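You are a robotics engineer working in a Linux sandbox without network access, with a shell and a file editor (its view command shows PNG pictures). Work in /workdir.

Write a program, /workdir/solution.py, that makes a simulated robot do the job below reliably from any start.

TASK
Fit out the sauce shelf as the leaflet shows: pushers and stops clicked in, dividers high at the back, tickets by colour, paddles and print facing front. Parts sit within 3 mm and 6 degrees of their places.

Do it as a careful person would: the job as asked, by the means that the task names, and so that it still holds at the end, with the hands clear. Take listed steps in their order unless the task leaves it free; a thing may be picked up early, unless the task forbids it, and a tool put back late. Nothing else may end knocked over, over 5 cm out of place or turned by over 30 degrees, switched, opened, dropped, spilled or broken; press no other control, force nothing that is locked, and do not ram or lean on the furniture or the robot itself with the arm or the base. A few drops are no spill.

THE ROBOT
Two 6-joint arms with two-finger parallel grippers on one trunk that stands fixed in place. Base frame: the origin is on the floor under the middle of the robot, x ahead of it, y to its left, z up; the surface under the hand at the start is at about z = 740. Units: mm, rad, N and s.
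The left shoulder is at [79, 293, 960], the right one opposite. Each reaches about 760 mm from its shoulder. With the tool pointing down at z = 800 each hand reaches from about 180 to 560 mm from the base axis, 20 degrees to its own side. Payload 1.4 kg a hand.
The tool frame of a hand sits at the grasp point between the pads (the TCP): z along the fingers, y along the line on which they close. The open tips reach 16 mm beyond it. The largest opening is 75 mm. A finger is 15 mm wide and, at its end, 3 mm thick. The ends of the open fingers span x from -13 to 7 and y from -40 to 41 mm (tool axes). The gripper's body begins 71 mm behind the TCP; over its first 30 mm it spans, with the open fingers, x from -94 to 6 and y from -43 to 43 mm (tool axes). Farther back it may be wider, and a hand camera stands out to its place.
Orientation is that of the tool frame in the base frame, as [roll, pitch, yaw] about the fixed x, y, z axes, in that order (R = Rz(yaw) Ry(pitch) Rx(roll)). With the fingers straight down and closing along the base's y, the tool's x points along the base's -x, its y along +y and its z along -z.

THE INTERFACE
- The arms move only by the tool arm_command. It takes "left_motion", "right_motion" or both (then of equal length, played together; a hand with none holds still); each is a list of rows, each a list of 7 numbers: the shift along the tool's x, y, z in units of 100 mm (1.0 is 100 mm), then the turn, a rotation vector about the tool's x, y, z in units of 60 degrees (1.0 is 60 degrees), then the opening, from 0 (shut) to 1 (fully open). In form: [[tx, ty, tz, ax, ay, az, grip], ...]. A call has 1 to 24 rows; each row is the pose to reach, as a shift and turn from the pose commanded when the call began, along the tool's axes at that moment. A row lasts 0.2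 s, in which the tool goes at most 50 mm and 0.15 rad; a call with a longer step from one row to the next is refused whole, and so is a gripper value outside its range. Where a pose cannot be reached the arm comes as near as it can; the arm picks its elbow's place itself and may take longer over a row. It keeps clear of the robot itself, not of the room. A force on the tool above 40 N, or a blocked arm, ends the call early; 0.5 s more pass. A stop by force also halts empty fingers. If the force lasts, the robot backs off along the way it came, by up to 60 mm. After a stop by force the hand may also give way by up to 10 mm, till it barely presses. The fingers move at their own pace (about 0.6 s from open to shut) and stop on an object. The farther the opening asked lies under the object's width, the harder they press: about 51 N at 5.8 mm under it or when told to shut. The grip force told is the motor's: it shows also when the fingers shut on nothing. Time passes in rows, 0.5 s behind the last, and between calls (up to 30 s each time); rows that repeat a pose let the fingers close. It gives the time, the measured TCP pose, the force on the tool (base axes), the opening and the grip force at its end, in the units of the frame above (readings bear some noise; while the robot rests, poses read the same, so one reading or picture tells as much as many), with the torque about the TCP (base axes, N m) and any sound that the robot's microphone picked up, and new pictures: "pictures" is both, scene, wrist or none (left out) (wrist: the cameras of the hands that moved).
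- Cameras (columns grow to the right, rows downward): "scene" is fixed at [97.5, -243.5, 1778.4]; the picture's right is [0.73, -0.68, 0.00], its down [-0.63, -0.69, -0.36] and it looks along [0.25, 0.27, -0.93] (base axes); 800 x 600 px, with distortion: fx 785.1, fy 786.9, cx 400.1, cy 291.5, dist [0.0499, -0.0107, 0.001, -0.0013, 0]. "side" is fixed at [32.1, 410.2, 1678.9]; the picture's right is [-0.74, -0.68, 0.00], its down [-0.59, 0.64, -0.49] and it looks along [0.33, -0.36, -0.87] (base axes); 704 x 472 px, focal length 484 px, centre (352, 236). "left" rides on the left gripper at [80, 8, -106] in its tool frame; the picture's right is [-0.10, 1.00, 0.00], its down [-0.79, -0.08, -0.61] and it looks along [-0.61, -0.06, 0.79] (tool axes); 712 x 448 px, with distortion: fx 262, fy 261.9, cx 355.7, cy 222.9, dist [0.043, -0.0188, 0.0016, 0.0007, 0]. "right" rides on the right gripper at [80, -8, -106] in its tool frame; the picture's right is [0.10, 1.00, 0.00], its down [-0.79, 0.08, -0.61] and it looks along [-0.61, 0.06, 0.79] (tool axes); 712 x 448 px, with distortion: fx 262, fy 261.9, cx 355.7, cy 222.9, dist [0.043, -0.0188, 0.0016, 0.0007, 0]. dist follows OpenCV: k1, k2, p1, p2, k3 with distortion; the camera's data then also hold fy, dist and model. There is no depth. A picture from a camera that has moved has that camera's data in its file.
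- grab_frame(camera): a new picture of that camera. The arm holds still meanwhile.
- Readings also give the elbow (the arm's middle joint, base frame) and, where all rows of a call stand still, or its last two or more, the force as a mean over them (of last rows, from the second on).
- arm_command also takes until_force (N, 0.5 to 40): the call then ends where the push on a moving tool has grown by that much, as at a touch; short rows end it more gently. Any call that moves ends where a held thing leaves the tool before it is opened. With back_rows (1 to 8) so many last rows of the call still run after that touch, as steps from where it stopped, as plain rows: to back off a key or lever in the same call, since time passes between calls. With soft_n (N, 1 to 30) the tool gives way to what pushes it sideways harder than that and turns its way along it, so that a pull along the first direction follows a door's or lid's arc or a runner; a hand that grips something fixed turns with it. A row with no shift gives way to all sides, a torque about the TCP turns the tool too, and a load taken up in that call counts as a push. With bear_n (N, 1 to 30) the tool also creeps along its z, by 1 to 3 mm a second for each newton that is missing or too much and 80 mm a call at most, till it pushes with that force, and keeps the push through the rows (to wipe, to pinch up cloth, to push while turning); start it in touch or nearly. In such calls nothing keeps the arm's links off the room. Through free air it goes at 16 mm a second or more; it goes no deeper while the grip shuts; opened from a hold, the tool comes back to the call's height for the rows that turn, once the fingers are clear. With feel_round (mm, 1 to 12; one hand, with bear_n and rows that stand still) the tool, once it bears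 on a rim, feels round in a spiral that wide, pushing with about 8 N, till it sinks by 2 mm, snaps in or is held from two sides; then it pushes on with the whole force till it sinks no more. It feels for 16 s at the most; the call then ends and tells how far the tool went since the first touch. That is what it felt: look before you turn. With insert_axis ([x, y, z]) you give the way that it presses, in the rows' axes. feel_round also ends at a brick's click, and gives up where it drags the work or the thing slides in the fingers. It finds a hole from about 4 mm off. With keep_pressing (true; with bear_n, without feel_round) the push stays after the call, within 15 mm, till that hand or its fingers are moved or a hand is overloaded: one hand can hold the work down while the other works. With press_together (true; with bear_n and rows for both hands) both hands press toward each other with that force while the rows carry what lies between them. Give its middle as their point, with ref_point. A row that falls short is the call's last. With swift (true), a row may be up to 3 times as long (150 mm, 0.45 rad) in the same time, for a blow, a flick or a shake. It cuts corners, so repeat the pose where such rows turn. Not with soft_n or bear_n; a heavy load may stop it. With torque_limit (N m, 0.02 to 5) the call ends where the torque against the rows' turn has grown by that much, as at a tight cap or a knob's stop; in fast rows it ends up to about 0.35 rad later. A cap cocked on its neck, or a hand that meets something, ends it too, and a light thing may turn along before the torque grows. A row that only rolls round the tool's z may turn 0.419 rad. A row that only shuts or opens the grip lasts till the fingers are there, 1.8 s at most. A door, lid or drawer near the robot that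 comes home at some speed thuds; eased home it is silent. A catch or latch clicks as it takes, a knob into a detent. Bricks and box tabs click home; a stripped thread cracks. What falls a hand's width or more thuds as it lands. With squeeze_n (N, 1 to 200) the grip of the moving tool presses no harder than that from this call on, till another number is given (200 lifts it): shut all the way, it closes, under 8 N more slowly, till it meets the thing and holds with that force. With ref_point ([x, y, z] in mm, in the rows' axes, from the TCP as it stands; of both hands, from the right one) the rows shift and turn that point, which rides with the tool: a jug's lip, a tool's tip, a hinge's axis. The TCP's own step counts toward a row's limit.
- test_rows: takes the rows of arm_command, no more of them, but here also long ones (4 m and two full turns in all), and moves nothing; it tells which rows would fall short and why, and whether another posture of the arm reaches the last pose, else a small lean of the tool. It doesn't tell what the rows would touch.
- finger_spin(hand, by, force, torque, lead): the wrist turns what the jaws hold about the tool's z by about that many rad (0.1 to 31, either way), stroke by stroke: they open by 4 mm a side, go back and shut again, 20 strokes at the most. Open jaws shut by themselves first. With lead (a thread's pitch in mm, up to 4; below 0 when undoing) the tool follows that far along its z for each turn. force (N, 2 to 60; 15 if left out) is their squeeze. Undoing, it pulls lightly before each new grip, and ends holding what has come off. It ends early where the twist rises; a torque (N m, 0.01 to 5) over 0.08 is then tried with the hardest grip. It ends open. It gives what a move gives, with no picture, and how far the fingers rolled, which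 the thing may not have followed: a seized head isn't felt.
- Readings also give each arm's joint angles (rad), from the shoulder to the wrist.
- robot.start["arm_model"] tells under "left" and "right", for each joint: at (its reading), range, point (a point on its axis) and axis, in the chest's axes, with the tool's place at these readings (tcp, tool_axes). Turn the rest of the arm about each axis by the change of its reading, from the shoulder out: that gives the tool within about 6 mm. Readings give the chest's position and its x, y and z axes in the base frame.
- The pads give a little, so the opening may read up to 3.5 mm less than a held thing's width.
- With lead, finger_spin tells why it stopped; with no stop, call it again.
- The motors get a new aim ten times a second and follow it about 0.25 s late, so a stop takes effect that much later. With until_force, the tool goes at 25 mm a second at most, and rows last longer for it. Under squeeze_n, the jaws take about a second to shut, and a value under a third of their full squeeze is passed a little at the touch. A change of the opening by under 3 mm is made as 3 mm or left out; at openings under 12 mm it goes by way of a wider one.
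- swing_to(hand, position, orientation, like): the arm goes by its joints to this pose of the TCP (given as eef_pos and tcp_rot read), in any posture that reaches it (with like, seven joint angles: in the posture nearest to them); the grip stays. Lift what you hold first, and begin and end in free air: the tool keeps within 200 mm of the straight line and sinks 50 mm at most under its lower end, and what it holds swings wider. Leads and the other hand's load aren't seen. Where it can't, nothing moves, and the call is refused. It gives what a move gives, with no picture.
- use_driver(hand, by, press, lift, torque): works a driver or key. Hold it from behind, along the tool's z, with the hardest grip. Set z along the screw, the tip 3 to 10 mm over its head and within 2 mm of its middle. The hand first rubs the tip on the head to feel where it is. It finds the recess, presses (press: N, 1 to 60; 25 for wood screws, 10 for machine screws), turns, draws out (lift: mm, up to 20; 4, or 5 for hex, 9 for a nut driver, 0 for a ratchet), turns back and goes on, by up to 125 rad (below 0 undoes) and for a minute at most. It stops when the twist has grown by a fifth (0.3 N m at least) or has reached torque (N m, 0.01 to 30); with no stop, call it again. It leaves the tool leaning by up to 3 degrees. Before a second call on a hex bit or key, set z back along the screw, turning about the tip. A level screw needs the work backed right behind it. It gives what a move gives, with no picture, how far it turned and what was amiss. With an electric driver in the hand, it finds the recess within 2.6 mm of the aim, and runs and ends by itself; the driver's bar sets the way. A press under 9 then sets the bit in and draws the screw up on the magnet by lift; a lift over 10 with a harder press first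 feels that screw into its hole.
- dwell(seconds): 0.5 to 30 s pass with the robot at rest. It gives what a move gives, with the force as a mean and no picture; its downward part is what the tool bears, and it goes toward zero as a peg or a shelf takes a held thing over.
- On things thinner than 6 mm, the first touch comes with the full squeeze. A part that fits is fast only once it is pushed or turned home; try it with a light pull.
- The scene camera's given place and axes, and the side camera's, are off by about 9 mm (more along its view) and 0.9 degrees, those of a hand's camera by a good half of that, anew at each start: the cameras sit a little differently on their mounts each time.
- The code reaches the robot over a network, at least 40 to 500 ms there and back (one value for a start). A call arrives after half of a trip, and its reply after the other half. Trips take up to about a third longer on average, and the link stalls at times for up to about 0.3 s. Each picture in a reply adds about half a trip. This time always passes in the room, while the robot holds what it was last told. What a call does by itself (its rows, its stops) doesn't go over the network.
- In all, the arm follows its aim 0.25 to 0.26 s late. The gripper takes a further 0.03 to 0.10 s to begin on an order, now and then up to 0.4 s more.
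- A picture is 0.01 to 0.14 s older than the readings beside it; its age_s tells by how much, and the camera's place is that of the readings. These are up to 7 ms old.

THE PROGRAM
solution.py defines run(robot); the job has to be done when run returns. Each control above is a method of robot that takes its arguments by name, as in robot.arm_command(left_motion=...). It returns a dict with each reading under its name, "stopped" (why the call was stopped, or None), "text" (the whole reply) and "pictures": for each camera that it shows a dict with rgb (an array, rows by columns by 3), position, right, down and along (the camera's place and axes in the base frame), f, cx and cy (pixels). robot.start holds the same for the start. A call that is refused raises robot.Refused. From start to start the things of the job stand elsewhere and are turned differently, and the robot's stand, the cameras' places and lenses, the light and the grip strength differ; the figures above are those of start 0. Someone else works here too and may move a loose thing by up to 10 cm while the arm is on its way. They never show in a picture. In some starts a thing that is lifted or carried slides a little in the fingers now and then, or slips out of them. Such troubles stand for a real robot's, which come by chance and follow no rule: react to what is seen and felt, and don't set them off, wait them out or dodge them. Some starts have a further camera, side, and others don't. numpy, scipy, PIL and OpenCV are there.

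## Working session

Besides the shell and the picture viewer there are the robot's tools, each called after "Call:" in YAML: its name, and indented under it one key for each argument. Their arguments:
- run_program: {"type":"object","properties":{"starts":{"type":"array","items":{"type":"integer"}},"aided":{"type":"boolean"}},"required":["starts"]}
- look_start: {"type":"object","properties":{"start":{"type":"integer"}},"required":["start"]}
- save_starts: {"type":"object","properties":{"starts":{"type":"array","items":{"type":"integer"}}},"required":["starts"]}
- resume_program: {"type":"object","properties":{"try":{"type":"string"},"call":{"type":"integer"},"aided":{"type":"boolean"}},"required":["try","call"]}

Start 0 reads:
t: 0.0
left_eef_pos: [351.9, 182.2, 959.5]
left_tcp_rot: [3.136, 0.009, -3.141]
left_contact_force: [0.0, 0.7, 1.0]
left_ft_torque: [-0.01, -0.02, 0.01]
left_finger_gap: 75.0
left_gripper_force: 0.1
left_joint angles: [0.342, 0.318, 0.0, 1.536, 1.281, 1.58, 0.34]
left_elbow: [156.1, 266.1, 1210.9]
right_eef_pos: [260.6, -469.2, 1015.2]
right_tcp_rot: [-3.129, 0.002, 3.138]
right_contact_force: [0.2, 0.6, 0.0]
right_ft_torque: [0.0, 0.0, 0.0]
right_finger_gap: 75.0
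right_gripper_force: 0.0
right_joint angles: [-0.602, 0.096, 0.0, 1.585, 1.452, 1.58, -0.597]
right_elbow: [98.0, -326.2, 1222.8]
chest position: [0.1, -0.1, 960.1]
chest axes: [[1.0, 0.0004, 0.0], [-0.0004, 1.0, 0.0], [0.0, 0.0, 1.0]]
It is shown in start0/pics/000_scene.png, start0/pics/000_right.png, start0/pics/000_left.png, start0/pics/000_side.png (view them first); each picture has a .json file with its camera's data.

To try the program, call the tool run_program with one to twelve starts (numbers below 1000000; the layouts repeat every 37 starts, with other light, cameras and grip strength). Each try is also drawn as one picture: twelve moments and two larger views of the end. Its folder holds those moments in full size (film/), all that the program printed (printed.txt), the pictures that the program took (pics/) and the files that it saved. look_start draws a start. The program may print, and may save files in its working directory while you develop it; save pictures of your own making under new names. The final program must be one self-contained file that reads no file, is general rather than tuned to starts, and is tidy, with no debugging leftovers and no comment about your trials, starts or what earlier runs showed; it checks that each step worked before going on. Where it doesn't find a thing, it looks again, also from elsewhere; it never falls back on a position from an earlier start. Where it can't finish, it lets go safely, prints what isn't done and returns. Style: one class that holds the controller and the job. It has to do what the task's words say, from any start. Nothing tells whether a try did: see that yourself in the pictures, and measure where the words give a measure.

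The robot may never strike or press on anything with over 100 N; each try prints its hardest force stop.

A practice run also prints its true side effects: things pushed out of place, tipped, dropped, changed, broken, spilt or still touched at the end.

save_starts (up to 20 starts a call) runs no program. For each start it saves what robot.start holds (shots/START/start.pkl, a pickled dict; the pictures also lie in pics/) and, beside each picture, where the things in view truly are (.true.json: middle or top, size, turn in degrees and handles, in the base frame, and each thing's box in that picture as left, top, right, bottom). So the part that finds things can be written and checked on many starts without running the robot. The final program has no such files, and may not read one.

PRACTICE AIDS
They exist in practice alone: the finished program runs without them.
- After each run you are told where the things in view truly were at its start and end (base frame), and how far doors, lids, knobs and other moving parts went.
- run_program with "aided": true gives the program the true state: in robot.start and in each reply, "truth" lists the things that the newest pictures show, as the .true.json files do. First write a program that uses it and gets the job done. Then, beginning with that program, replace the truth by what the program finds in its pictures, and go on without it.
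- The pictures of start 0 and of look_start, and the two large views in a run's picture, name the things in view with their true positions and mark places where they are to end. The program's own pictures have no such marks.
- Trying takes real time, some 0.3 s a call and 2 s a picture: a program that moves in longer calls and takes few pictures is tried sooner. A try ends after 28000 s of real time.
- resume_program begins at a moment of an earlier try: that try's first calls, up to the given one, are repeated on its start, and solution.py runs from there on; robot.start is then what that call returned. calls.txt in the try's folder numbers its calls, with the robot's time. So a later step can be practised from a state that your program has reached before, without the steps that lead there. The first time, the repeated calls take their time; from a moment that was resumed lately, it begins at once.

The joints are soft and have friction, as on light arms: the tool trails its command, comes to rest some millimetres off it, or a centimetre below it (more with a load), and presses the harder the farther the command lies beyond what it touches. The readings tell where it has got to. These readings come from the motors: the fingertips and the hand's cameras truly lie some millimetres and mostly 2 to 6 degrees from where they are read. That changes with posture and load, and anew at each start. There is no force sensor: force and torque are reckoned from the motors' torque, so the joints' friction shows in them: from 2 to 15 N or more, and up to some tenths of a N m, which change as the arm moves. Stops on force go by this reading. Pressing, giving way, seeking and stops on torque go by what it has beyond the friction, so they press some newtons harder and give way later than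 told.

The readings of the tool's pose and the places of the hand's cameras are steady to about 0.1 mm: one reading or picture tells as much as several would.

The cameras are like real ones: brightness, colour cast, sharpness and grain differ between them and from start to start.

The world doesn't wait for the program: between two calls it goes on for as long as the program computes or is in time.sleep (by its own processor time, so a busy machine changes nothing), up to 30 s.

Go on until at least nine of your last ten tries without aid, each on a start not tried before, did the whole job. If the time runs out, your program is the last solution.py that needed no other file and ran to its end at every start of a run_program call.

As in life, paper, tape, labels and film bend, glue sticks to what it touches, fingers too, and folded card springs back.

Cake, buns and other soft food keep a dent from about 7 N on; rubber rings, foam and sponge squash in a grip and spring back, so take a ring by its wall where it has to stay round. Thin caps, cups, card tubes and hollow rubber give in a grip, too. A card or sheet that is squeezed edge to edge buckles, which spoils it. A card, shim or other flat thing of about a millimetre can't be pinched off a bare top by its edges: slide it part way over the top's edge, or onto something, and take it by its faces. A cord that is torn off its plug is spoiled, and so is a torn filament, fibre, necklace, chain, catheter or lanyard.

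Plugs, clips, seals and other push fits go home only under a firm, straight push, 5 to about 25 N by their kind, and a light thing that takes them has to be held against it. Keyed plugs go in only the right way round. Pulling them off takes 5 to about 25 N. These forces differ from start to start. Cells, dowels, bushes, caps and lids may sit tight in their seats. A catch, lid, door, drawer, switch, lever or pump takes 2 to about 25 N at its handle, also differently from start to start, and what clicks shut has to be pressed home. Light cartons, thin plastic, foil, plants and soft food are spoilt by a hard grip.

```bash
cd /workdir && ls -laR . | head -50 && for f in start0/pics/*.json; do echo $f; cat $f; echo; done; nproc; free -g; python3 -c "import cv2, numpy, scipy; print(cv2.__version__, numpy.__version__, scipy.__version__)"
```

```text
.:
total 16
drwxr-xr-x  4 agent agent 4096 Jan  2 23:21 .
drwxr-xr-x 22 root  root  4096 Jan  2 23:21 ..
drwxr-xr-x  2 agent agent 4096 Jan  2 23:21 pics
drwxr-xr-x  3 agent agent 4096 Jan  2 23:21 start0

./pics:
total 8
drwxr-xr-x 2 agent agent 4096 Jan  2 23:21 .
drwxr-xr-x 4 agent agent 4096 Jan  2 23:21 ..

./start0:
total 12
drwxr-xr-x 3 agent agent 4096 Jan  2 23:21 .
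drwxr-xr-x 4 agent agent 4096 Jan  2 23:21 ..
drwxr-xr-x 2 agent agent 4096 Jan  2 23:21 pics

./start0/pics:
total 2312
drwxr-xr-x 2 agent agent   4096 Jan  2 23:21 .
drwxr-xr-x 3 agent agent   4096 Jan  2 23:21 ..
-rw-r--r-- 1 agent agent    272 Jan  1  1970 000_left.json
-rw-r--r-- 1 agent agent 516148 Jan  1  1970 000_left.png
-rw-r--r-- 1 agent agent    274 Jan  1  1970 000_right.json
-rw-r--r-- 1 agent agent 463727 Jan  1  1970 000_right.png
-rw-r--r-- 1 agent agent    274 Jan  1  1970 000_scene.json
-rw-r--r-- 1 agent agent 777015 Jan  1  1970 000_scene.png
-rw-r--r-- 1 agent agent    195 Jan  1  1970 000_side.json
-rw-r--r-- 1 agent agent 575176 Jan  1  1970 000_side.png
start0/pics/000_left.json
{"position": [270.9, 190.4, 1065.5], "right": [0.097, 0.9952, 0.0052], "down": [0.7811, -0.0793, 0.6194], "along": [0.6169, -0.056, -0.7851], "f": 262.0, "cx": 355.7, "cy": 222.9, "fy": 261.9, "dist": [0.043, -0.0188, 0.0016, 0.0007, 0], "model": "radial", "age_s": 0.035}
start0/pics/000_right.json
{"position": [179.9, -475.2, 1120.7], "right": [-0.0938, 0.9955, -0.0127], "down": [0.7859, 0.0818, 0.613], "along": [0.6112, 0.0475, -0.7901], "f": 262.0, "cx": 355.7, "cy": 222.9, "fy": 261.9, "dist": [0.043, -0.0188, 0.0016, 0.0007, 0], "model": "radial", "age_s": 0.033}
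start0/pics/000_scene.json
{"position": [97.5, -243.5, 1778.4], "right": [0.7349, -0.6781, 0.0], "down": [-0.6321, -0.6851, -0.3621], "along": [0.2456, 0.2662, -0.9321], "f": 785.1, "cx": 400.1, "cy": 291.5, "fy": 786.9, "dist": [0.0499, -0.0107, 0.001, -0.0013, 0], "model": "radial", "age_s": 0.045}
start0/pics/000_side.json
{"position": [32.1, 410.2, 1678.9], "right": [-0.7377, -0.6751, 0.0], "down": [-0.5898, 0.6445, -0.4867], "along": [0.3286, -0.359, -0.8736], "f": 483.9, "cx": 352.0, "cy": 236.0, "age_s": 0.082}
2
               total        used        free      shared  buff/cache   available
Mem:               3           0           3           0           0           3
Swap:              0           0           0
4.12.0 2.3.5 1.16.1
```

View /workdir/start0/pics/000_scene.png

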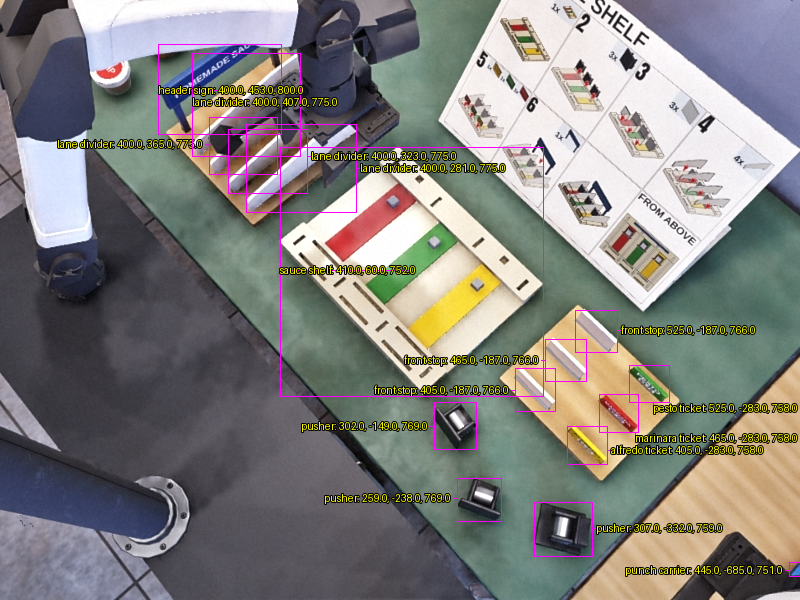

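View /workdir/start0/pics/000_right.png

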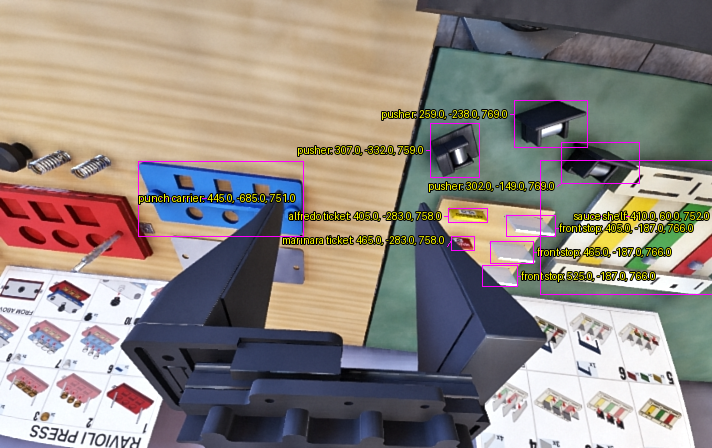

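View /workdir/start0/pics/000_left.png

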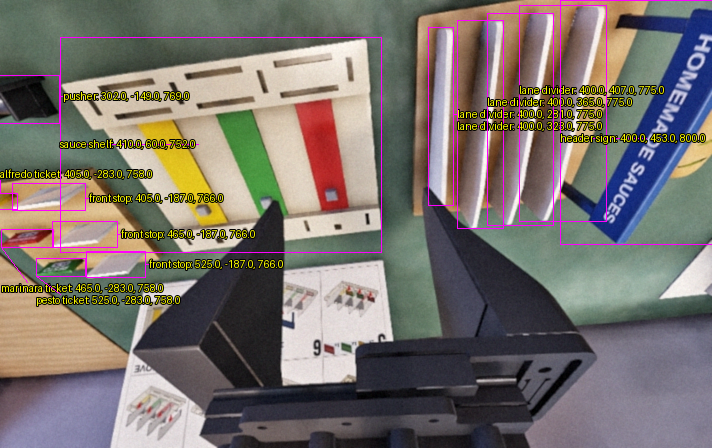

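View /workdir/start0/pics/000_side.png

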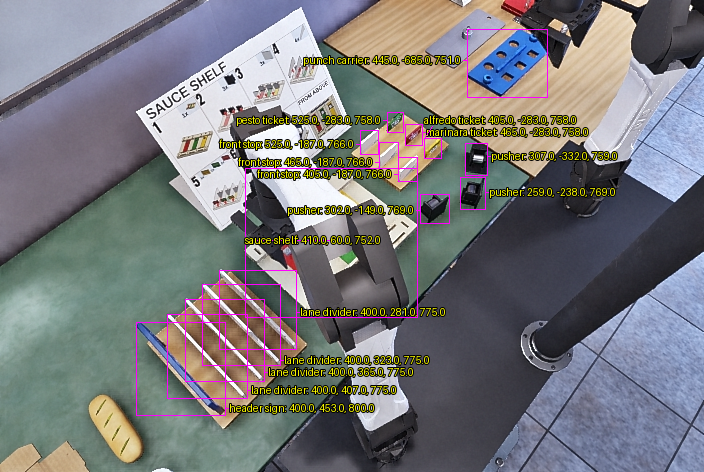

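Call:
save_starts:
  starts: [0,1,2,3,4,5,6,7,8,9,10,11,12,13,14,15,16,17,18,19]

```text
shots/0: start.pkl, pics/000_scene.true.json, pics/000_right.true.json, pics/000_left.true.json, pics/000_side.true.json
shots/1: start.pkl, pics/000_scene.true.json, pics/000_right.true.json, pics/000_left.true.json, pics/000_side.true.json
shots/2: start.pkl, pics/000_scene.true.json, pics/000_right.true.json, pics/000_left.true.json, pics/000_side.true.json
shots/3: start.pkl, pics/000_scene.true.json, pics/000_right.true.json, pics/000_left.true.json, pics/000_side.true.json
shots/4: start.pkl, pics/000_scene.true.json, pics/000_right.true.json, pics/000_left.true.json, pics/000_side.true.json
shots/5: start.pkl, pics/000_scene.true.json, pics/000_right.true.json, pics/000_left.true.json, pics/000_side.true.json
shots/6: start.pkl, pics/000_scene.true.json, pics/000_right.true.json, pics/000_left.true.json, pics/000_side.true.json
shots/7: start.pkl, pics/000_scene.true.json, pics/000_right.true.json, pics/000_left.true.json, pics/000_side.true.json
shots/8: start.pkl, pics/000_scene.true.json, pics/000_right.true.json, pics/000_left.true.json, pics/000_side.true.json
shots/9: start.pkl, pics/000_scene.true.json, pics/000_right.true.json, pics/000_left.true.json, pics/000_side.true.json
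shots/10: start.pkl, pics/000_scene.true.json, pics/000_right.true.json, pics/000_left.true.json, pics/000_side.true.json
shots/11: start.pkl, pics/000_scene.true.json, pics/000_right.true.json, pics/000_left.true.json, pics/000_side.true.json
shots/12: start.pkl, pics/000_scene.true.json, pics/000_right.true.json, pics/000_left.true.json, pics/000_side.true.json
shots/13: start.pkl, pics/000_scene.true.json, pics/000_right.true.json, pics/000_left.true.json, pics/000_side.true.json
shots/14: start.pkl, pics/000_scene.true.json, pics/000_right.true.json, pics/000_left.true.json, pics/000_side.true.json
shots/15: start.pkl, pics/000_scene.true.json, pics/000_right.true.json, pics/000_left.true.json, pics/000_side.true.json
shots/16: start.pkl, pics/000_scene.true.json, pics/000_right.true.json, pics/000_left.true.json, pics/000_side.true.json
shots/17: start.pkl, pics/000_scene.true.json, pics/000_right.true.json, pics/000_left.true.json, pics/000_side.true.json
shots/18: start.pkl, pics/000_scene.true.json, pics/000_right.true.json, pics/000_left.true.json, pics/000_side.true.json
shots/19: start.pkl, pics/000_scene.true.json, pics/000_right.true.json, pics/000_left.true.json, pics/000_side.true.json
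```

```bash
cd /workdir && ls -R shots/0 && cat shots/0/pics/000_scene.true.json && python3 -c "
import pickle
s=pickle.load(open('shots/0/start.pkl','rb'))
for k,v in s.items():
    if k=='pictures':
        for c,p in v.items(): print(c,{a:(b if a!='rgb' else b.shape) for a,b in p.items()})
    else: print(k,v)
"
```

```text
shots/0:
pics
start.pkl

shots/0/pics:
000_left.json
000_left.png
000_left.true.json
000_right.json
000_right.png
000_right.true.json
000_scene.json
000_scene.png
000_scene.true.json
000_side.json
000_side.png
000_side.true.json
{"time_s": 0.0, "things": [{"name": "lane divider", "centre": [400.0, 281.0, 775.0], "size": [5.0, 208.0, 68.0], "yaw": -90.0, "tilt": 0, "foot_top_z": [741.0, 809.0], "box": [246, 124, 356, 212]}, {"name": "lane divider", "centre": [400.0, 323.0, 775.0], "size": [5.0, 208.0, 68.0], "yaw": -90.0, "tilt": 0, "foot_top_z": [741.0, 809.0], "box": [228, 129, 307, 193]}, {"name": "lane divider", "centre": [400.0, 365.0, 775.0], "size": [5.0, 208.0, 68.0], "yaw": -90.0, "tilt": 0, "foot_top_z": [741.0, 809.0], "box": [209, 117, 277, 174]}, {"name": "lane divider", "centre": [400.0, 407.0, 775.0], "size": [5.0, 208.0, 68.0], "yaw": -90.0, "tilt": 0, "foot_top_z": [741.0, 809.0], "box": [192, 53, 300, 156]}, {"name": "marinara ticket", "centre": [465.0, -283.0, 758.0], "size": [56.0, 5.0, 36.0], "yaw": -90.0, "tilt": 0, "foot_top_z": [740.0, 776.0], "box": [599, 394, 638, 432]}, {"name": "pesto ticket", "centre": [525.0, -283.0, 758.0], "size": [56.0, 5.0, 36.0], "yaw": -90.0, "tilt": 0, "foot_top_z": [740.0, 776.0], "box": [629, 365, 669, 402]}, {"name": "alfredo ticket", "centre": [405.0, -283.0, 758.0], "size": [56.0, 5.0, 36.0], "yaw": -90.0, "tilt": 0, "foot_top_z": [740.0, 776.0], "box": [567, 426, 607, 464]}, {"name": "header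 sign", "centre": [400.0, 453.0, 800.0], "size": [200.0, 10.0, 120.0], "yaw": 0.0, "tilt": 0, "foot_top_z": [740.0, 860.0], "box": [158, 44, 281, 134]}, {"name": "pusher", "centre": [302.0, -149.0, 769.0], "size": [52.0, 39.0, 58.0], "yaw": -97.0, "tilt": 0, "foot_top_z": [740.0, 798.0], "box": [434, 402, 476, 449]}, {"name": "front stop", "centre": [405.0, -187.0, 766.0], "size": [60.0, 5.0, 52.0], "yaw": -90.0, "tilt": 0, "foot_top_z": [740.0, 792.0], "box": [515, 368, 555, 411]}, {"name": "pusher", "centre": [259.0, -238.0, 769.0], "size": [52.0, 39.0, 58.0], "yaw": -63.0, "tilt": 0, "foot_top_z": [740.0, 798.0], "box": [457, 478, 501, 521]}, {"name": "front stop", "centre": [465.0, -187.0, 766.0], "size": [60.0, 5.0, 52.0], "yaw": -90.0, "tilt": 0, "foot_top_z": [740.0, 792.0], "box": [545, 339, 586, 381]}, {"name": "pusher", "centre": [307.0, -332.0, 759.0], "size": [52.0, 39.0, 58.0], "yaw": -147.0, "tilt": 90, "foot_top_z": [740.0, 779.0], "box": [534, 502, 592, 556]}, {"name": "front stop", "centre": [525.0, -187.0, 766.0], "size": [60.0, 5.0, 52.0], "yaw": -90.0, "tilt": 0, "foot_top_z": [740.0, 792.0], "box": [575, 310, 617, 352]}, {"name": "sauce shelf", "centre": [410.0, 60.0, 752.0], "size": [300.0, 230.0, 24.0], "yaw": -90.0, "tilt": 0, "foot_top_z": [740.0, 764.0], "box": [280, 147, 543, 396]}, {"name": "punch carrier", "centre": [445.0, -685.0, 751.0], "size": [256.0, 112.0, 22.0], "yaw": -90.0, "tilt": 0, "foot_top_z": [740.0, 762.0], "box": [789, 562, 810, 576]}]}stopped None
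text t: 0.0
left_eef_pos: [351.9, 182.2, 959.5]
left_tcp_rot: [3.136, 0.009, -3.141]
left_contact_force: [0.0, 0.7, 1.0]
left_ft_torque: [-0.01, -0.02, 0.01]
left_finger_gap: 75.0
left_gripper_force: 0.1
left_joint angles: [0.342, 0.318, 0.0, 1.536, 1.281, 1.58, 0.34]
left_elbow: [156.1, 266.1, 1210.9]
right_eef_pos: [260.6, -469.2, 1015.2]
right_tcp_rot: [-3.129, 0.002, 3.138]
right_contact_force: [0.2, 0.6, 0.0]
right_ft_torque: [0.0, 0.0, 0.0]
right_finger_gap: 75.0
right_gripper_force: 0.0
right_joint angles: [-0.602, 0.096, 0.0, 1.585, 1.452, 1.58, -0.597]
right_elbow: [98.0, -326.2, 1222.8]
chest position: [0.1, -0.1, 960.1]
chest axes: [[1.0, 0.0004, 0.0], [-0.0004, 1.0, 0.0], [0.0, 0.0, 1.0]]
t 0.0
left_eef_pos [351.9, 182.2, 959.5]
left_tcp_rot [3.136, 0.009, -3.141]
left_contact_force [0.0, 0.7, 1.0]
left_ft_torque [-0.01, -0.02, 0.01]
left_finger_gap 75.0
left_gripper_force 0.1
left_joint angles [0.342, 0.318, 0.0, 1.536, 1.281, 1.58, 0.34]
left_elbow [156.1, 266.1, 1210.9]
right_eef_pos [260.6, -469.2, 1015.2]
right_tcp_rot [-3.129, 0.002, 3.138]
right_contact_force [0.2, 0.6, 0.0]
right_ft_torque [0.0, 0.0, 0.0]
right_finger_gap 75.0
right_gripper_force 0.0
right_joint angles [-0.602, 0.096, 0.0, 1.585, 1.452, 1.58, -0.597]
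right_elbow [98.0, -326.2, 1222.8]
chest position [0.1, -0.1, 960.1]
chest axes [[1.0, 0.0004, 0.0], [-0.0004, 1.0, 0.0], [0.0, 0.0, 1.0]]
scene {'position': array([  97.5, -243.5, 1778.4]), 'right': array([ 0.7349, -0.6781,  0.    ]), 'down': array([-0.6321, -0.6851, -0.3621]), 'along': array([ 0.2456,  0.2662, -0.9321]), 'f': 785.1, 'cx': 400.1, 'cy': 291.5, 'fy': 786.9, 'dist': array([ 0.0499, -0.0107,  0.001 , -0.0013,  0.    ]), 'model': 'radial', 'age_s': 0.045, 'rgb': (600, 800, 3)}
right {'position': array([ 179.9, -475.2, 1120.7]), 'right': array([-0.0938,  0.9955, -0.0127]), 'down': array([0.7859, 0.0818, 0.613 ]), 'along': array([ 0.6112,  0.0475, -0.7901]), 'f': 262.0, 'cx': 355.7, 'cy': 222.9, 'fy': 261.9, 'dist': array([ 0.043 , -0.0188,  0.0016,  0.0007,  0.    ]), 'model': 'radial', 'age_s': 0.033, 'rgb': (448, 712, 3)}
left {'position': array([ 270.9,  190.4, 1065.5]), 'right': array([0.097 , 0.9952, 0.0052]), 'down': array([ 0.7811, -0.0793,  0.6194]), 'along': array([ 0.6169, -0.056 , -0.7851]), 'f': 262.0, 'cx': 355.7, 'cy': 222.9, 'fy': 261.9, 'dist': array([ 0.043 , -0.0188,  0.0016,  0.0007,  0.    ]), 'model': 'radial', 'age_s': 0.035, 'rgb': (448, 712, 3)}
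side {'position': array([  32.1,  410.2, 1678.9]), 'right': array([-0.7377, -0.6751,  0.    ]), 'down': array([-0.5898,  0.6445, -0.4867]), 'along': array([ 0.3286, -0.359 , -0.8736]), 'f': 483.9, 'cx': 352.0, 'cy': 236.0, 'age_s': 0.082, 'rgb': (472, 704, 3)}
arm_model {'left': {'at': [0.34139, 0.3173, 0.0, 1.53519, 1.28194, 1.57865, 0.34121], 'range': [[-2.58309, 3.01942], [-1.53589, 2.05949], [0.0, 0.0], [0.03491, 3.05433], [-1.53589, 1.53589], [0.03491, 3.10669], [-2.05949, 2.05949]], 'point': [[60.0, 300.0, -40.9], [78.8, 293.3, 0.0], [78.8, 293.3, 0.0], [156.5, 265.7, 250.8], [393.9, 181.3, 240.3], [431.7, 168.0, 166.6], [394.8, 181.4, 131.0]], 'axis': [[0.0, 0.0, -1.0], [0.3347, 0.9423, 0.0], [0.0, 0.0, 0.0], [0.3347, 0.9423, 0.0], [0.3347, 0.9423, 0.0], [0.9423, -0.3347, 0.0072], [-0.0094, -0.0051, 0.9999]], 'slides': [False, False, False, False, False, False, False], 'tcp': [352.0, 182.0, -0.4], 'tool_axes': [[-1.0, 0.0001, -0.0094], [0.0001, 1.0, 0.0051], [0.0094, 0.0051, -0.9999]]}, 'right': {'at': [-0.60179, 0.09617, 0.0, 1.58511, 1.45211, 1.57935, -0.5976], 'range': [[-2.58309, 3.01942], [-1.53589, 2.05949], [0.0, 0.0], [0.03491, 3.05433], [-1.53589, 1.53589], [0.03491, 3.10669], [-2.05949, 2.05949]], 'point': [[60.0, -300.0, -40.9], [76.5, -311.3, 0.0], [76.5, -311.3, 0.0], [97.4, -325.6, 262.8], [303.6, -467.3, 295.4], [336.6, -490.0, 221.8], [304.1, -468.0, 186.1]], 'axis': [[0.0, 0.0, 1.0], [0.5662, 0.8243, 0.0], [0.0, 0.0, 0.0], [0.5662, 0.8243, 0.0], [0.5662, 0.8243, 0.0], [-0.8243, 0.5661, -0.0083], [0.002, -0.0117, -0.9999]], 'slides': [False, False, False, False, False, False, False], 'tcp': [260.4, -469.4, 55.1], 'tool_axes': [[-1.0, 0.0042, -0.0021], [0.0042, 0.9999, -0.0117], [0.002, -0.0117, -0.9999]]}}
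```

Call:
save_starts:
  starts: [20,21,22,23,24,25,26,27,28,29,30,31,32,33,34,35,36,37,38,39]

```text
shots/20: start.pkl, pics/000_scene.true.json, pics/000_right.true.json, pics/000_left.true.json, pics/000_side.true.json
shots/21: start.pkl, pics/000_scene.true.json, pics/000_right.true.json, pics/000_left.true.json, pics/000_side.true.json
shots/22: start.pkl, pics/000_scene.true.json, pics/000_right.true.json, pics/000_left.true.json, pics/000_side.true.json
shots/23: start.pkl, pics/000_scene.true.json, pics/000_right.true.json, pics/000_left.true.json, pics/000_side.true.json
shots/24: start.pkl, pics/000_scene.true.json, pics/000_right.true.json, pics/000_left.true.json, pics/000_side.true.json
shots/25: start.pkl, pics/000_scene.true.json, pics/000_right.true.json, pics/000_left.true.json, pics/000_side.true.json
shots/26: start.pkl, pics/000_scene.true.json, pics/000_right.true.json, pics/000_left.true.json, pics/000_side.true.json
shots/27: start.pkl, pics/000_scene.true.json, pics/000_right.true.json, pics/000_left.true.json, pics/000_side.true.json
shots/28: start.pkl, pics/000_scene.true.json, pics/000_right.true.json, pics/000_left.true.json, pics/000_side.true.json
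shots/29: start.pkl, pics/000_scene.true.json, pics/000_right.true.json, pics/000_left.true.json, pics/000_side.true.json
shots/30: start.pkl, pics/000_scene.true.json, pics/000_right.true.json, pics/000_left.true.json, pics/000_side.true.json
shots/31: start.pkl, pics/000_scene.true.json, pics/000_right.true.json, pics/000_left.true.json, pics/000_side.true.json
shots/32: start.pkl, pics/000_scene.true.json, pics/000_right.true.json, pics/000_left.true.json, pics/000_side.true.json
shots/33: start.pkl, pics/000_scene.true.json, pics/000_right.true.json, pics/000_left.true.json, pics/000_side.true.json
shots/34: start.pkl, pics/000_scene.true.json, pics/000_right.true.json, pics/000_left.true.json, pics/000_side.true.json
shots/35: start.pkl, pics/000_scene.true.json, pics/000_right.true.json, pics/000_left.true.json, pics/000_side.true.json
shots/36: start.pkl, pics/000_scene.true.json, pics/000_right.true.json, pics/000_left.true.json, pics/000_side.true.json
shots/37: start.pkl, pics/000_scene.true.json, pics/000_right.true.json, pics/000_left.true.json, pics/000_side.true.json
shots/38: start.pkl, pics/000_scene.true.json, pics/000_right.true.json, pics/000_left.true.json, pics/000_side.true.json
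shots/39: start.pkl, pics/000_scene.true.json, pics/000_right.true.json, pics/000_left.true.json, pics/000_side.true.json
```

```bash
cd /workdir && mkdir -p tmp && python3 -c "
import pickle,cv2,numpy as np
for g in range(3):
    ims=[]
    for i in range(g*6,g*6+6):
        s=pickle.load(open(f'shots/{i}/start.pkl','rb'))
        im=s['pictures']['scene']['rgb'][:,:,::-1].copy()
        print(i,im.shape,list(s['pictures']))
        im=cv2.resize(im,(660,495))
        cv2.putText(im,str(i),(10,30),0,1,(0,255,255),2)
        ims.append(im)
    cv2.imwrite(f'tmp/m{g}.png',np.vstack([np.hstack(ims[:3]),np.hstack(ims[3:])]))
"
```

```text
0 (600, 800, 3) ['scene', 'right', 'left', 'side']
1 (600, 800, 3) ['scene', 'right', 'left', 'side']
2 (600, 800, 3) ['scene', 'right', 'left', 'side']
3 (600, 800, 3) ['scene', 'right', 'left', 'side']
4 (600, 800, 3) ['scene', 'right', 'left', 'side']
5 (600, 800, 3) ['scene', 'right', 'left', 'side']
6 (600, 800, 3) ['scene', 'right', 'left', 'side']
7 (600, 800, 3) ['scene', 'right', 'left', 'side']
8 (600, 800, 3) ['scene', 'right', 'left', 'side']
9 (600, 800, 3) ['scene', 'right', 'left', 'side']
10 (600, 800, 3) ['scene', 'right', 'left', 'side']
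11 (600, 800, 3) ['scene', 'right', 'left', 'side']
12 (600, 800, 3) ['scene', 'right', 'left', 'side']
13 (600, 800, 3) ['scene', 'right', 'left', 'side']
14 (600, 800, 3) ['scene', 'right', 'left', 'side']
15 (600, 800, 3) ['scene', 'right', 'left', 'side']
16 (600, 800, 3) ['scene', 'right', 'left', 'side']
17 (600, 800, 3) ['scene', 'right', 'left', 'side']
```

View /workdir/tmp/m0.png

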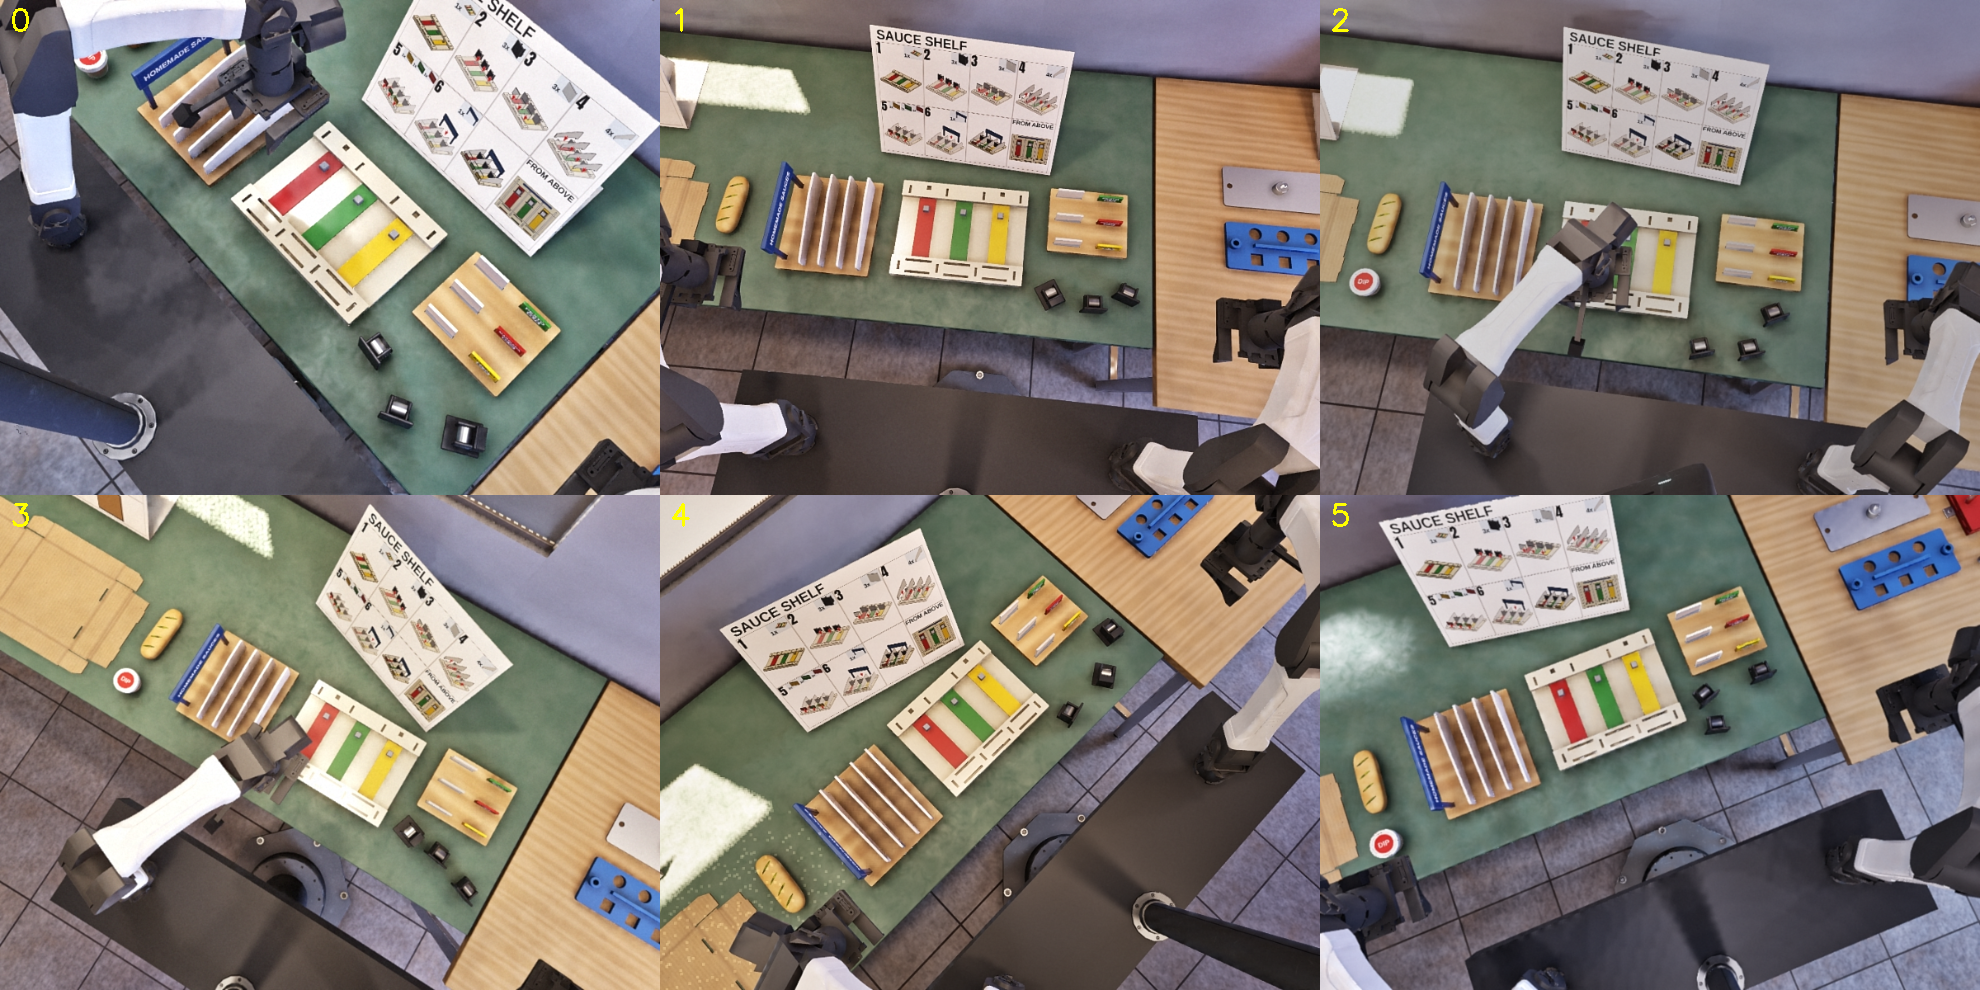

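```bash
cd /workdir && cat > tmp/summ.py <<'E'
import pickle,json,glob,numpy as np
def truth(i):
    T={}
    for f in glob.glob(f'shots/{i}/pics/*.true.json'):
        for t in json.load(open(f))['things']:
            T[(t['name'],tuple(t['centre']))]=t
    return list(T.values())
if __name__=='__main__':
  for i in range(40):
    s=pickle.load(open(f'shots/{i}/start.pkl','rb'))
    T=truth(i)
    def g(n): return [t for t in T if n in t['name']]
    f=lambda t:'(%d,%d|%d%s)'%(t['centre'][0],t['centre'][1],t['yaw'],'T' if t['tilt'] else '')
    print(i,'sh',f(g('shelf')[0]),g('shelf')[0]['foot_top_z'][0],'div',len(g('divider')),f(g('divider')[0]),'hd',*map(f,g('header')),'st',len(g('stop')),f(g('stop')[1]),'tk',f(g('ticket')[0]),'pu',*map(f,g('pusher')),len(s['pictures']))
  print(set((t['name'],tuple(t['size'])) for i in range(40) for t in truth(i)))
E
python3 tmp/summ.py
```

```text
0 sh (410,60|-90) 740.0 div 4 (400,281|-90) hd (400,453|0) st 3 (465,-187|-90) tk (465,-283|-90) pu (302,-149|-97) (259,-238|-63) (307,-332|-147T) 4Traceback (most recent call last):
  File "/workdir/tmp/summ.py", line 14, in <module>
    print(i,'sh',f(g('shelf')[0]),g('shelf')[0]['foot_top_z'][0],'div',len(g('divider')),f(g('divider')[0]),'hd',*map(f,g('header')),'st',len(g('stop')),f(g('stop')[1]),'tk',f(g('ticket')[0]),'pu',*map(f,g('pusher')),len(s['pictures']))
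                   ~~~~~~~~~~^^^
IndexError: list index out of range
```

```bash
cd /workdir && cat shots/1/pics/000_scene.true.json | python3 -c "
import json,sys
for t in json.load(sys.stdin)['things']: print(t)"
cat > tmp/summ.py <<'E'
import pickle,json,glob,numpy as np
def truth(i):
    T={}
    for f in glob.glob(f'shots/{i}/pics/*.true.json'):
        for t in json.load(open(f))['things']:
            T[(t['name'],tuple(t.get('centre',t.get('top',[0]))))]=t
    return list(T.values())
if __name__=='__main__':
  for i in range(40):
    s=pickle.load(open(f'shots/{i}/start.pkl','rb'))
    T=truth(i)
    def g(n): return [t for t in T if n in t['name']]
    f=lambda t:'(%d,%d|%d%s)'%(t['centre'][0],t['centre'][1],t['yaw'],'T%d'%t['tilt'] if t['tilt'] else '')
    print(i,'sh',*map(f,g('shelf')),g('pusher')[0]['foot_top_z'][0],'div',len(g('divider')),f(g('divider')[0]),'hd',*map(f,g('header')),'st',len(g('stop')),f(g('stop')[1]),'tk',f(g('ticket')[0]),'pu',*map(f,g('pusher')),len(s['pictures']))
  print(set((t['name'],tuple(t['size'])) for i in range(40) for t in truth(i)))
E
python3 tmp/summ.py
```

```text
{'name': 'lane divider', 'centre': [500.0, 281.0, 775.0], 'size': [5.0, 208.0, 68.0], 'yaw': -90.0, 'tilt': 0, 'foot_top_z': [741.0, 809.0], 'box': [236, 215, 261, 328]}
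{'name': 'lane divider', 'centre': [500.0, 323.0, 775.0], 'size': [5.0, 208.0, 68.0], 'yaw': -90.0, 'tilt': 0, 'foot_top_z': [741.0, 809.0], 'box': [213, 213, 240, 327]}
{'name': 'lane divider', 'centre': [500.0, 365.0, 775.0], 'size': [5.0, 208.0, 68.0], 'yaw': -90.0, 'tilt': 0, 'foot_top_z': [741.0, 809.0], 'box': [190, 211, 219, 324]}
{'name': 'lane divider', 'centre': [500.0, 407.0, 775.0], 'size': [5.0, 208.0, 68.0], 'yaw': -90.0, 'tilt': 0, 'foot_top_z': [741.0, 809.0], 'box': [167, 209, 198, 322]}
{'name': 'marinara ticket', 'centre': [565.0, -283.0, 758.0], 'size': [56.0, 5.0, 36.0], 'yaw': -90.0, 'tilt': 0, 'foot_top_z': [740.0, 776.0], 'box': [528, 266, 562, 274]}
{'name': 'pesto ticket', 'centre': [625.0, -283.0, 758.0], 'size': [56.0, 5.0, 36.0], 'yaw': -90.0, 'tilt': 0, 'foot_top_z': [740.0, 776.0], 'box': [530, 236, 562, 246]}
{'name': 'alfredo ticket', 'centre': [505.0, -283.0, 758.0], 'size': [56.0, 5.0, 36.0], 'yaw': -90.0, 'tilt': 0, 'foot_top_z': [740.0, 776.0], 'box': [527, 296, 561, 305]}
{'name': 'header sign', 'centre': [500.0, 453.0, 800.0], 'size': [200.0, 10.0, 120.0], 'yaw': 0.0, 'tilt': 0, 'foot_top_z': [740.0, 860.0], 'box': [121, 196, 175, 315]}
{'name': 'pusher', 'centre': [386.0, -157.0, 759.0], 'size': [52.0, 39.0, 58.0], 'yaw': 121.0, 'tilt': 90, 'foot_top_z': [740.0, 779.0], 'box': [454, 338, 492, 377]}
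{'name': 'front stop', 'centre': [505.0, -187.0, 766.0], 'size': [60.0, 5.0, 52.0], 'yaw': -90.0, 'tilt': 0, 'foot_top_z': [740.0, 792.0], 'box': [476, 287, 512, 300]}
{'name': 'pusher', 'centre': [372.0, -251.0, 769.0], 'size': [52.0, 39.0, 58.0], 'yaw': -88.0, 'tilt': 0, 'foot_top_z': [740.0, 798.0], 'box': [508, 357, 543, 381]}
{'name': 'front stop', 'centre': [565.0, -187.0, 766.0], 'size': [60.0, 5.0, 52.0], 'yaw': -90.0, 'tilt': 0, 'foot_top_z': [740.0, 792.0], 'box': [478, 257, 514, 270]}
{'name': 'pusher', 'centre': [403.0, -326.0, 769.0], 'size': [52.0, 39.0, 58.0], 'yaw': -110.0, 'tilt': 0, 'foot_top_z': [740.0, 798.0], 'box': [547, 342, 582, 372]}
{'name': 'front stop', 'centre': [625.0, -187.0, 766.0], 'size': [60.0, 5.0, 52.0], 'yaw': -90.0, 'tilt': 0, 'foot_top_z': [740.0, 792.0], 'box': [479, 228, 514, 241]}
{'name': 'sealed dip cup', 'centre': [385.0, 598.0, 760.0], 'size': [58.0, 58.0, 40.0], 'yaw': -90.0, 'tilt': 0, 'foot_top_z': [740.0, 780.0]}
{'name': 'frozen spinach stromboli', 'centre': [525.0, 598.0, 756.0], 'size': [46.0, 140.0, 32.0], 'yaw': -93.0, 'tilt': 0, 'foot_top_z': [740.0, 772.0], 'box': [68, 213, 108, 283]}
0 sh (410,60|-90) 740.0 div 4 (400,281|-90) hd (400,453|0) st 3 (465,-187|-90) tk (465,-283|-90) pu (302,-149|-97) (259,-238|-63) (307,-332|-147T90) 4
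1 sh 740.0 div 4 (500,281|-90) hd (500,453|0) st 3 (565,-187|-90) tk (565,-283|-90) pu (386,-157|121T90) (372,-251|-88) (403,-326|-110) 4
2 sh (460,110|-90) 740.0 div 4 (450,331|-90) hd (450,503|0) st 3 (515,-137|-90) tk (515,-233|-90) pu (288,-72|-71) (298,-174|-70) (379,-219|-63) 4
3 sh (510,60|-90) 740.0 div 4 (500,281|-90) hd (500,453|0) st 3 (565,-187|-90) tk (565,-283|-90) pu (424,-159|161T90) (417,-240|-99) (380,-331|-110) 4
4 sh 740.0 div 4 (500,181|-90) hd (500,353|0) st 3 (565,-287|-90) tk (565,-383|-90) pu (352,-209|-75) (357,-345|34T90) (427,-435|82T90) 4
5 sh 740.0 div 4 (550,231|-90) hd (550,403|0) st 3 (615,-237|-90) tk (615,-333|-90) pu (414,-197|-105) (485,-198|-72) (488,-335|-91) 4
6 sh (410,10|-90) 740.0 div 4 (400,231|-90) hd (400,403|0) st 3 (465,-237|-90) tk (465,-333|-90) pu (330,-209|-90) (241,-276|-105) (248,-380|-110) 4
7 sh (510,60|-90) 740.0 div 4 (500,281|-90) hd (500,453|0) st 3 (565,-187|-90) tk (565,-283|-90) pu (375,-144|-79) (357,-228|179T90) (358,-324|-117) 4
8 sh (410,-90|-90) (678,-25|-94) 740.0 div 4 (400,131|-90) hd (400,303|0) st 3 (465,-337|-90) tk (465,-433|-90) pu (242,-247|-69) (271,-371|-101) (347,-456|-76) 4
9 sh (410,60|-90) 740.0 div 4 (400,281|-90) hd (400,453|0) st 3 (465,-187|-90) tk (465,-283|-90) pu (297,-154|-97) (297,-242|-119) (274,-328|169T90) 4
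10 sh 740.0 div 4 (550,231|-90) hd (550,403|0) st 3 (615,-237|-90) tk (615,-333|-90) pu (453,-185|-93) (476,-284|-107) (471,-389|-71) 4
11 sh 740.0 div 4 (550,131|-90) hd (550,303|0) st 3 (615,-337|-90) tk (615,-433|-90) pu (474,-315|-75) (418,-397|-123) (476,-479|-85) 4
12 sh 740.0 div 4 (550,231|-90) hd (550,403|0) st 3 (615,-237|-90) tk (615,-333|-90) pu (408,-203|-89) (461,-287|44T90) (413,-380|-95) 4
13 sh (460,110|-90) 740.0 div 4 (450,331|-90) hd (450,503|0) st 3 (515,-137|-90) tk (515,-233|-90) pu (375,-90|-89) (321,-170|-14T90) (336,-261|112T90) 4
14 sh 740.0 div 4 (450,181|-90) hd (450,353|0) st 3 (515,-287|-90) tk (515,-383|-90) pu (332,-239|-93) (376,-326|-92) (319,-422|-79) 4
15 sh 740.0 div 4 (450,181|-90) hd (450,353|0) st 3 (515,-287|-90) tk (515,-383|-90) pu (388,-265|-78) (303,-348|-75) (347,-436|-137T90) 4
16 sh 740.0 div 4 (550,181|-90) hd (550,353|0) st 3 (615,-287|-90) tk (615,-383|-90) pu (496,-258|-86) (396,-279|-84) (453,-382|28T90) 4
17 sh 740.0 div 4 (450,131|-90) hd (450,303|0) st 3 (515,-337|-90) tk (515,-433|-90) pu (295,-256|-86) (312,-347|-67) (347,-471|-110) 4
18 sh (410,60|-90) 740.0 div 4 (400,281|-90) hd (400,453|0) st 3 (465,-187|-90) tk (465,-283|-90) pu (326,-165|-51T90) (251,-257|84T90) (337,-335|-59) 4
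19 sh (510,60|-90) 740.0 div 4 (500,281|-90) hd (500,453|0) st 3 (565,-187|-90) tk (565,-283|-90) pu (372,-153|-94) (405,-225|-82) (362,-301|176T90) 4
20 sh (460,60|-90) 740.0 div 4 (450,281|-90) hd (450,453|0) st 3 (515,-187|-90) tk (515,-283|-90) pu (302,-104|-74) (384,-169|-74) (348,-301|128T90) 4
21 sh (510,60|-90) 740.0 div 4 (500,281|-90) hd (500,453|0) st 3 (565,-187|-90) tk (565,-283|-90) pu (361,-161|112T90) (387,-253|-89) (420,-346|-85) 4
22 sh 740.0 div 4 (450,181|-90) hd (450,353|0) st 3 (515,-287|-90) tk (515,-383|-90) pu (294,-253|-65) (390,-316|-90) (290,-429|-105) 4
23 sh 740.0 div 4 (450,181|-90) hd (450,353|0) st 3 (515,-287|-90) tk (515,-383|-90) pu (297,-216|-74) (346,-294|-68) (374,-419|-124) 4
24 sh (460,60|-90) 740.0 div 4 (450,281|-90) hd (450,453|0) st 3 (515,-187|-90) tk (515,-283|-90) pu (376,-150|-116) (307,-149|-81) (365,-306|-103T90) 4
25 sh 740.0 div 4 (450,131|-90) hd (450,303|0) st 3 (515,-337|-90) tk (515,-433|-90) pu (352,-310|-70T90) (316,-397|-87) (315,-482|171T90) 4
26 sh 740.0 div 4 (500,181|-90) hd (500,353|0) st 3 (565,-287|-90) tk (565,-383|-90) pu (343,-255|-62) (432,-275|-118) (357,-401|-75) 4
27 sh (460,10|-90) 740.0 div 4 (450,231|-90) hd (450,403|0) st 3 (515,-237|-90) tk (515,-333|-90) pu (310,-206|-168T90) (300,-289|-109) (357,-382|-87) 4
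28 sh 740.0 div 4 (450,181|-90) hd (450,353|0) st 3 (515,-287|-90) tk (515,-383|-90) pu (361,-236|17T90) (306,-343|-67T90) (317,-431|-100) 4
29 sh 740.0 div 4 (550,231|-90) hd (550,403|0) st 3 (615,-237|-90) tk (615,-333|-90) pu (418,-218|24T90) (427,-302|-11T90) (457,-379|-105T90) 4
30 sh (460,60|-90) 740.0 div 4 (450,281|-90) hd (450,453|0) st 3 (515,-187|-90) tk (515,-283|-90) pu (364,-152|-98) (298,-259|-80) (375,-297|-106T90) 4
31 sh (510,-40|-90) 740.0 div 4 (500,181|-90) hd (500,353|0) st 3 (565,-287|-90) tk (565,-383|-90) pu (387,-245|-87) (357,-331|166T90) (343,-425|-79) 4
32 sh (510,10|-90) 740.0 div 4 (500,231|-90) hd (500,403|0) st 3 (565,-237|-90) tk (565,-333|-90) pu (394,-218|-97) (412,-298|-82) (337,-325|-96) 4
33 sh 740.0 div 4 (500,181|-90) hd (500,353|0) st 3 (565,-287|-90) tk (565,-383|-90) pu (384,-263|-112T90) (361,-338|-91) (398,-423|119T90) 4
34 sh 740.0 div 4 (450,131|-90) hd (450,303|0) st 3 (515,-337|-90) tk (515,-433|-90) pu (364,-306|-144T90) (341,-400|-91) (321,-484|44T90) 4
35 sh (510,60|-90) 740.0 div 4 (500,281|-90) hd (500,453|0) st 3 (565,-187|-90) tk (565,-283|-90) pu (361,-159|-74) (429,-230|-92) (395,-314|-60) 4
36 sh 740.0 div 4 (500,181|-90) hd (500,353|0) st 3 (565,-287|-90) tk (565,-383|-90) pu (413,-248|14T90) (366,-332|-78) (377,-412|-113T90) 4
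37 sh (410,60|-90) (703,-1|-91) 740.0 div 4 (400,281|-90) hd (400,453|0) st 3 (465,-187|-90) tk (465,-283|-90) pu (301,-149|-97) (259,-238|-63) (307,-332|-147T90) 4
38 sh 740.0 div 4 (500,281|-90) hd (500,453|0) st 3 (565,-187|-90) tk (565,-283|-90) pu (386,-157|121T90) (372,-250|-88) (403,-326|-110) 4
39 sh (460,110|-90) 740.0 div 4 (450,331|-90) hd (450,503|0) st 3 (515,-137|-90) tk (515,-233|-90) pu (288,-73|-72) (298,-174|-70) (379,-219|-63) 4Traceback (most recent call last):
  File "/workdir/tmp/summ.py", line 15, in <module>
    print(set((t['name'],tuple(t['size'])) for i in range(40) for t in truth(i)))
          ~~~^^^^^^^^^^^^^^^^^^^^^^^^^^^^^^^^^^^^^^^^^^^^^^^^^^^^^^^^^^^^^^^^^^^
  File "/workdir/tmp/summ.py", line 15, in <genexpr>
    print(set((t['name'],tuple(t['size'])) for i in range(40) for t in truth(i)))
                               ~^^^^^^^^
KeyError: 'size'
```

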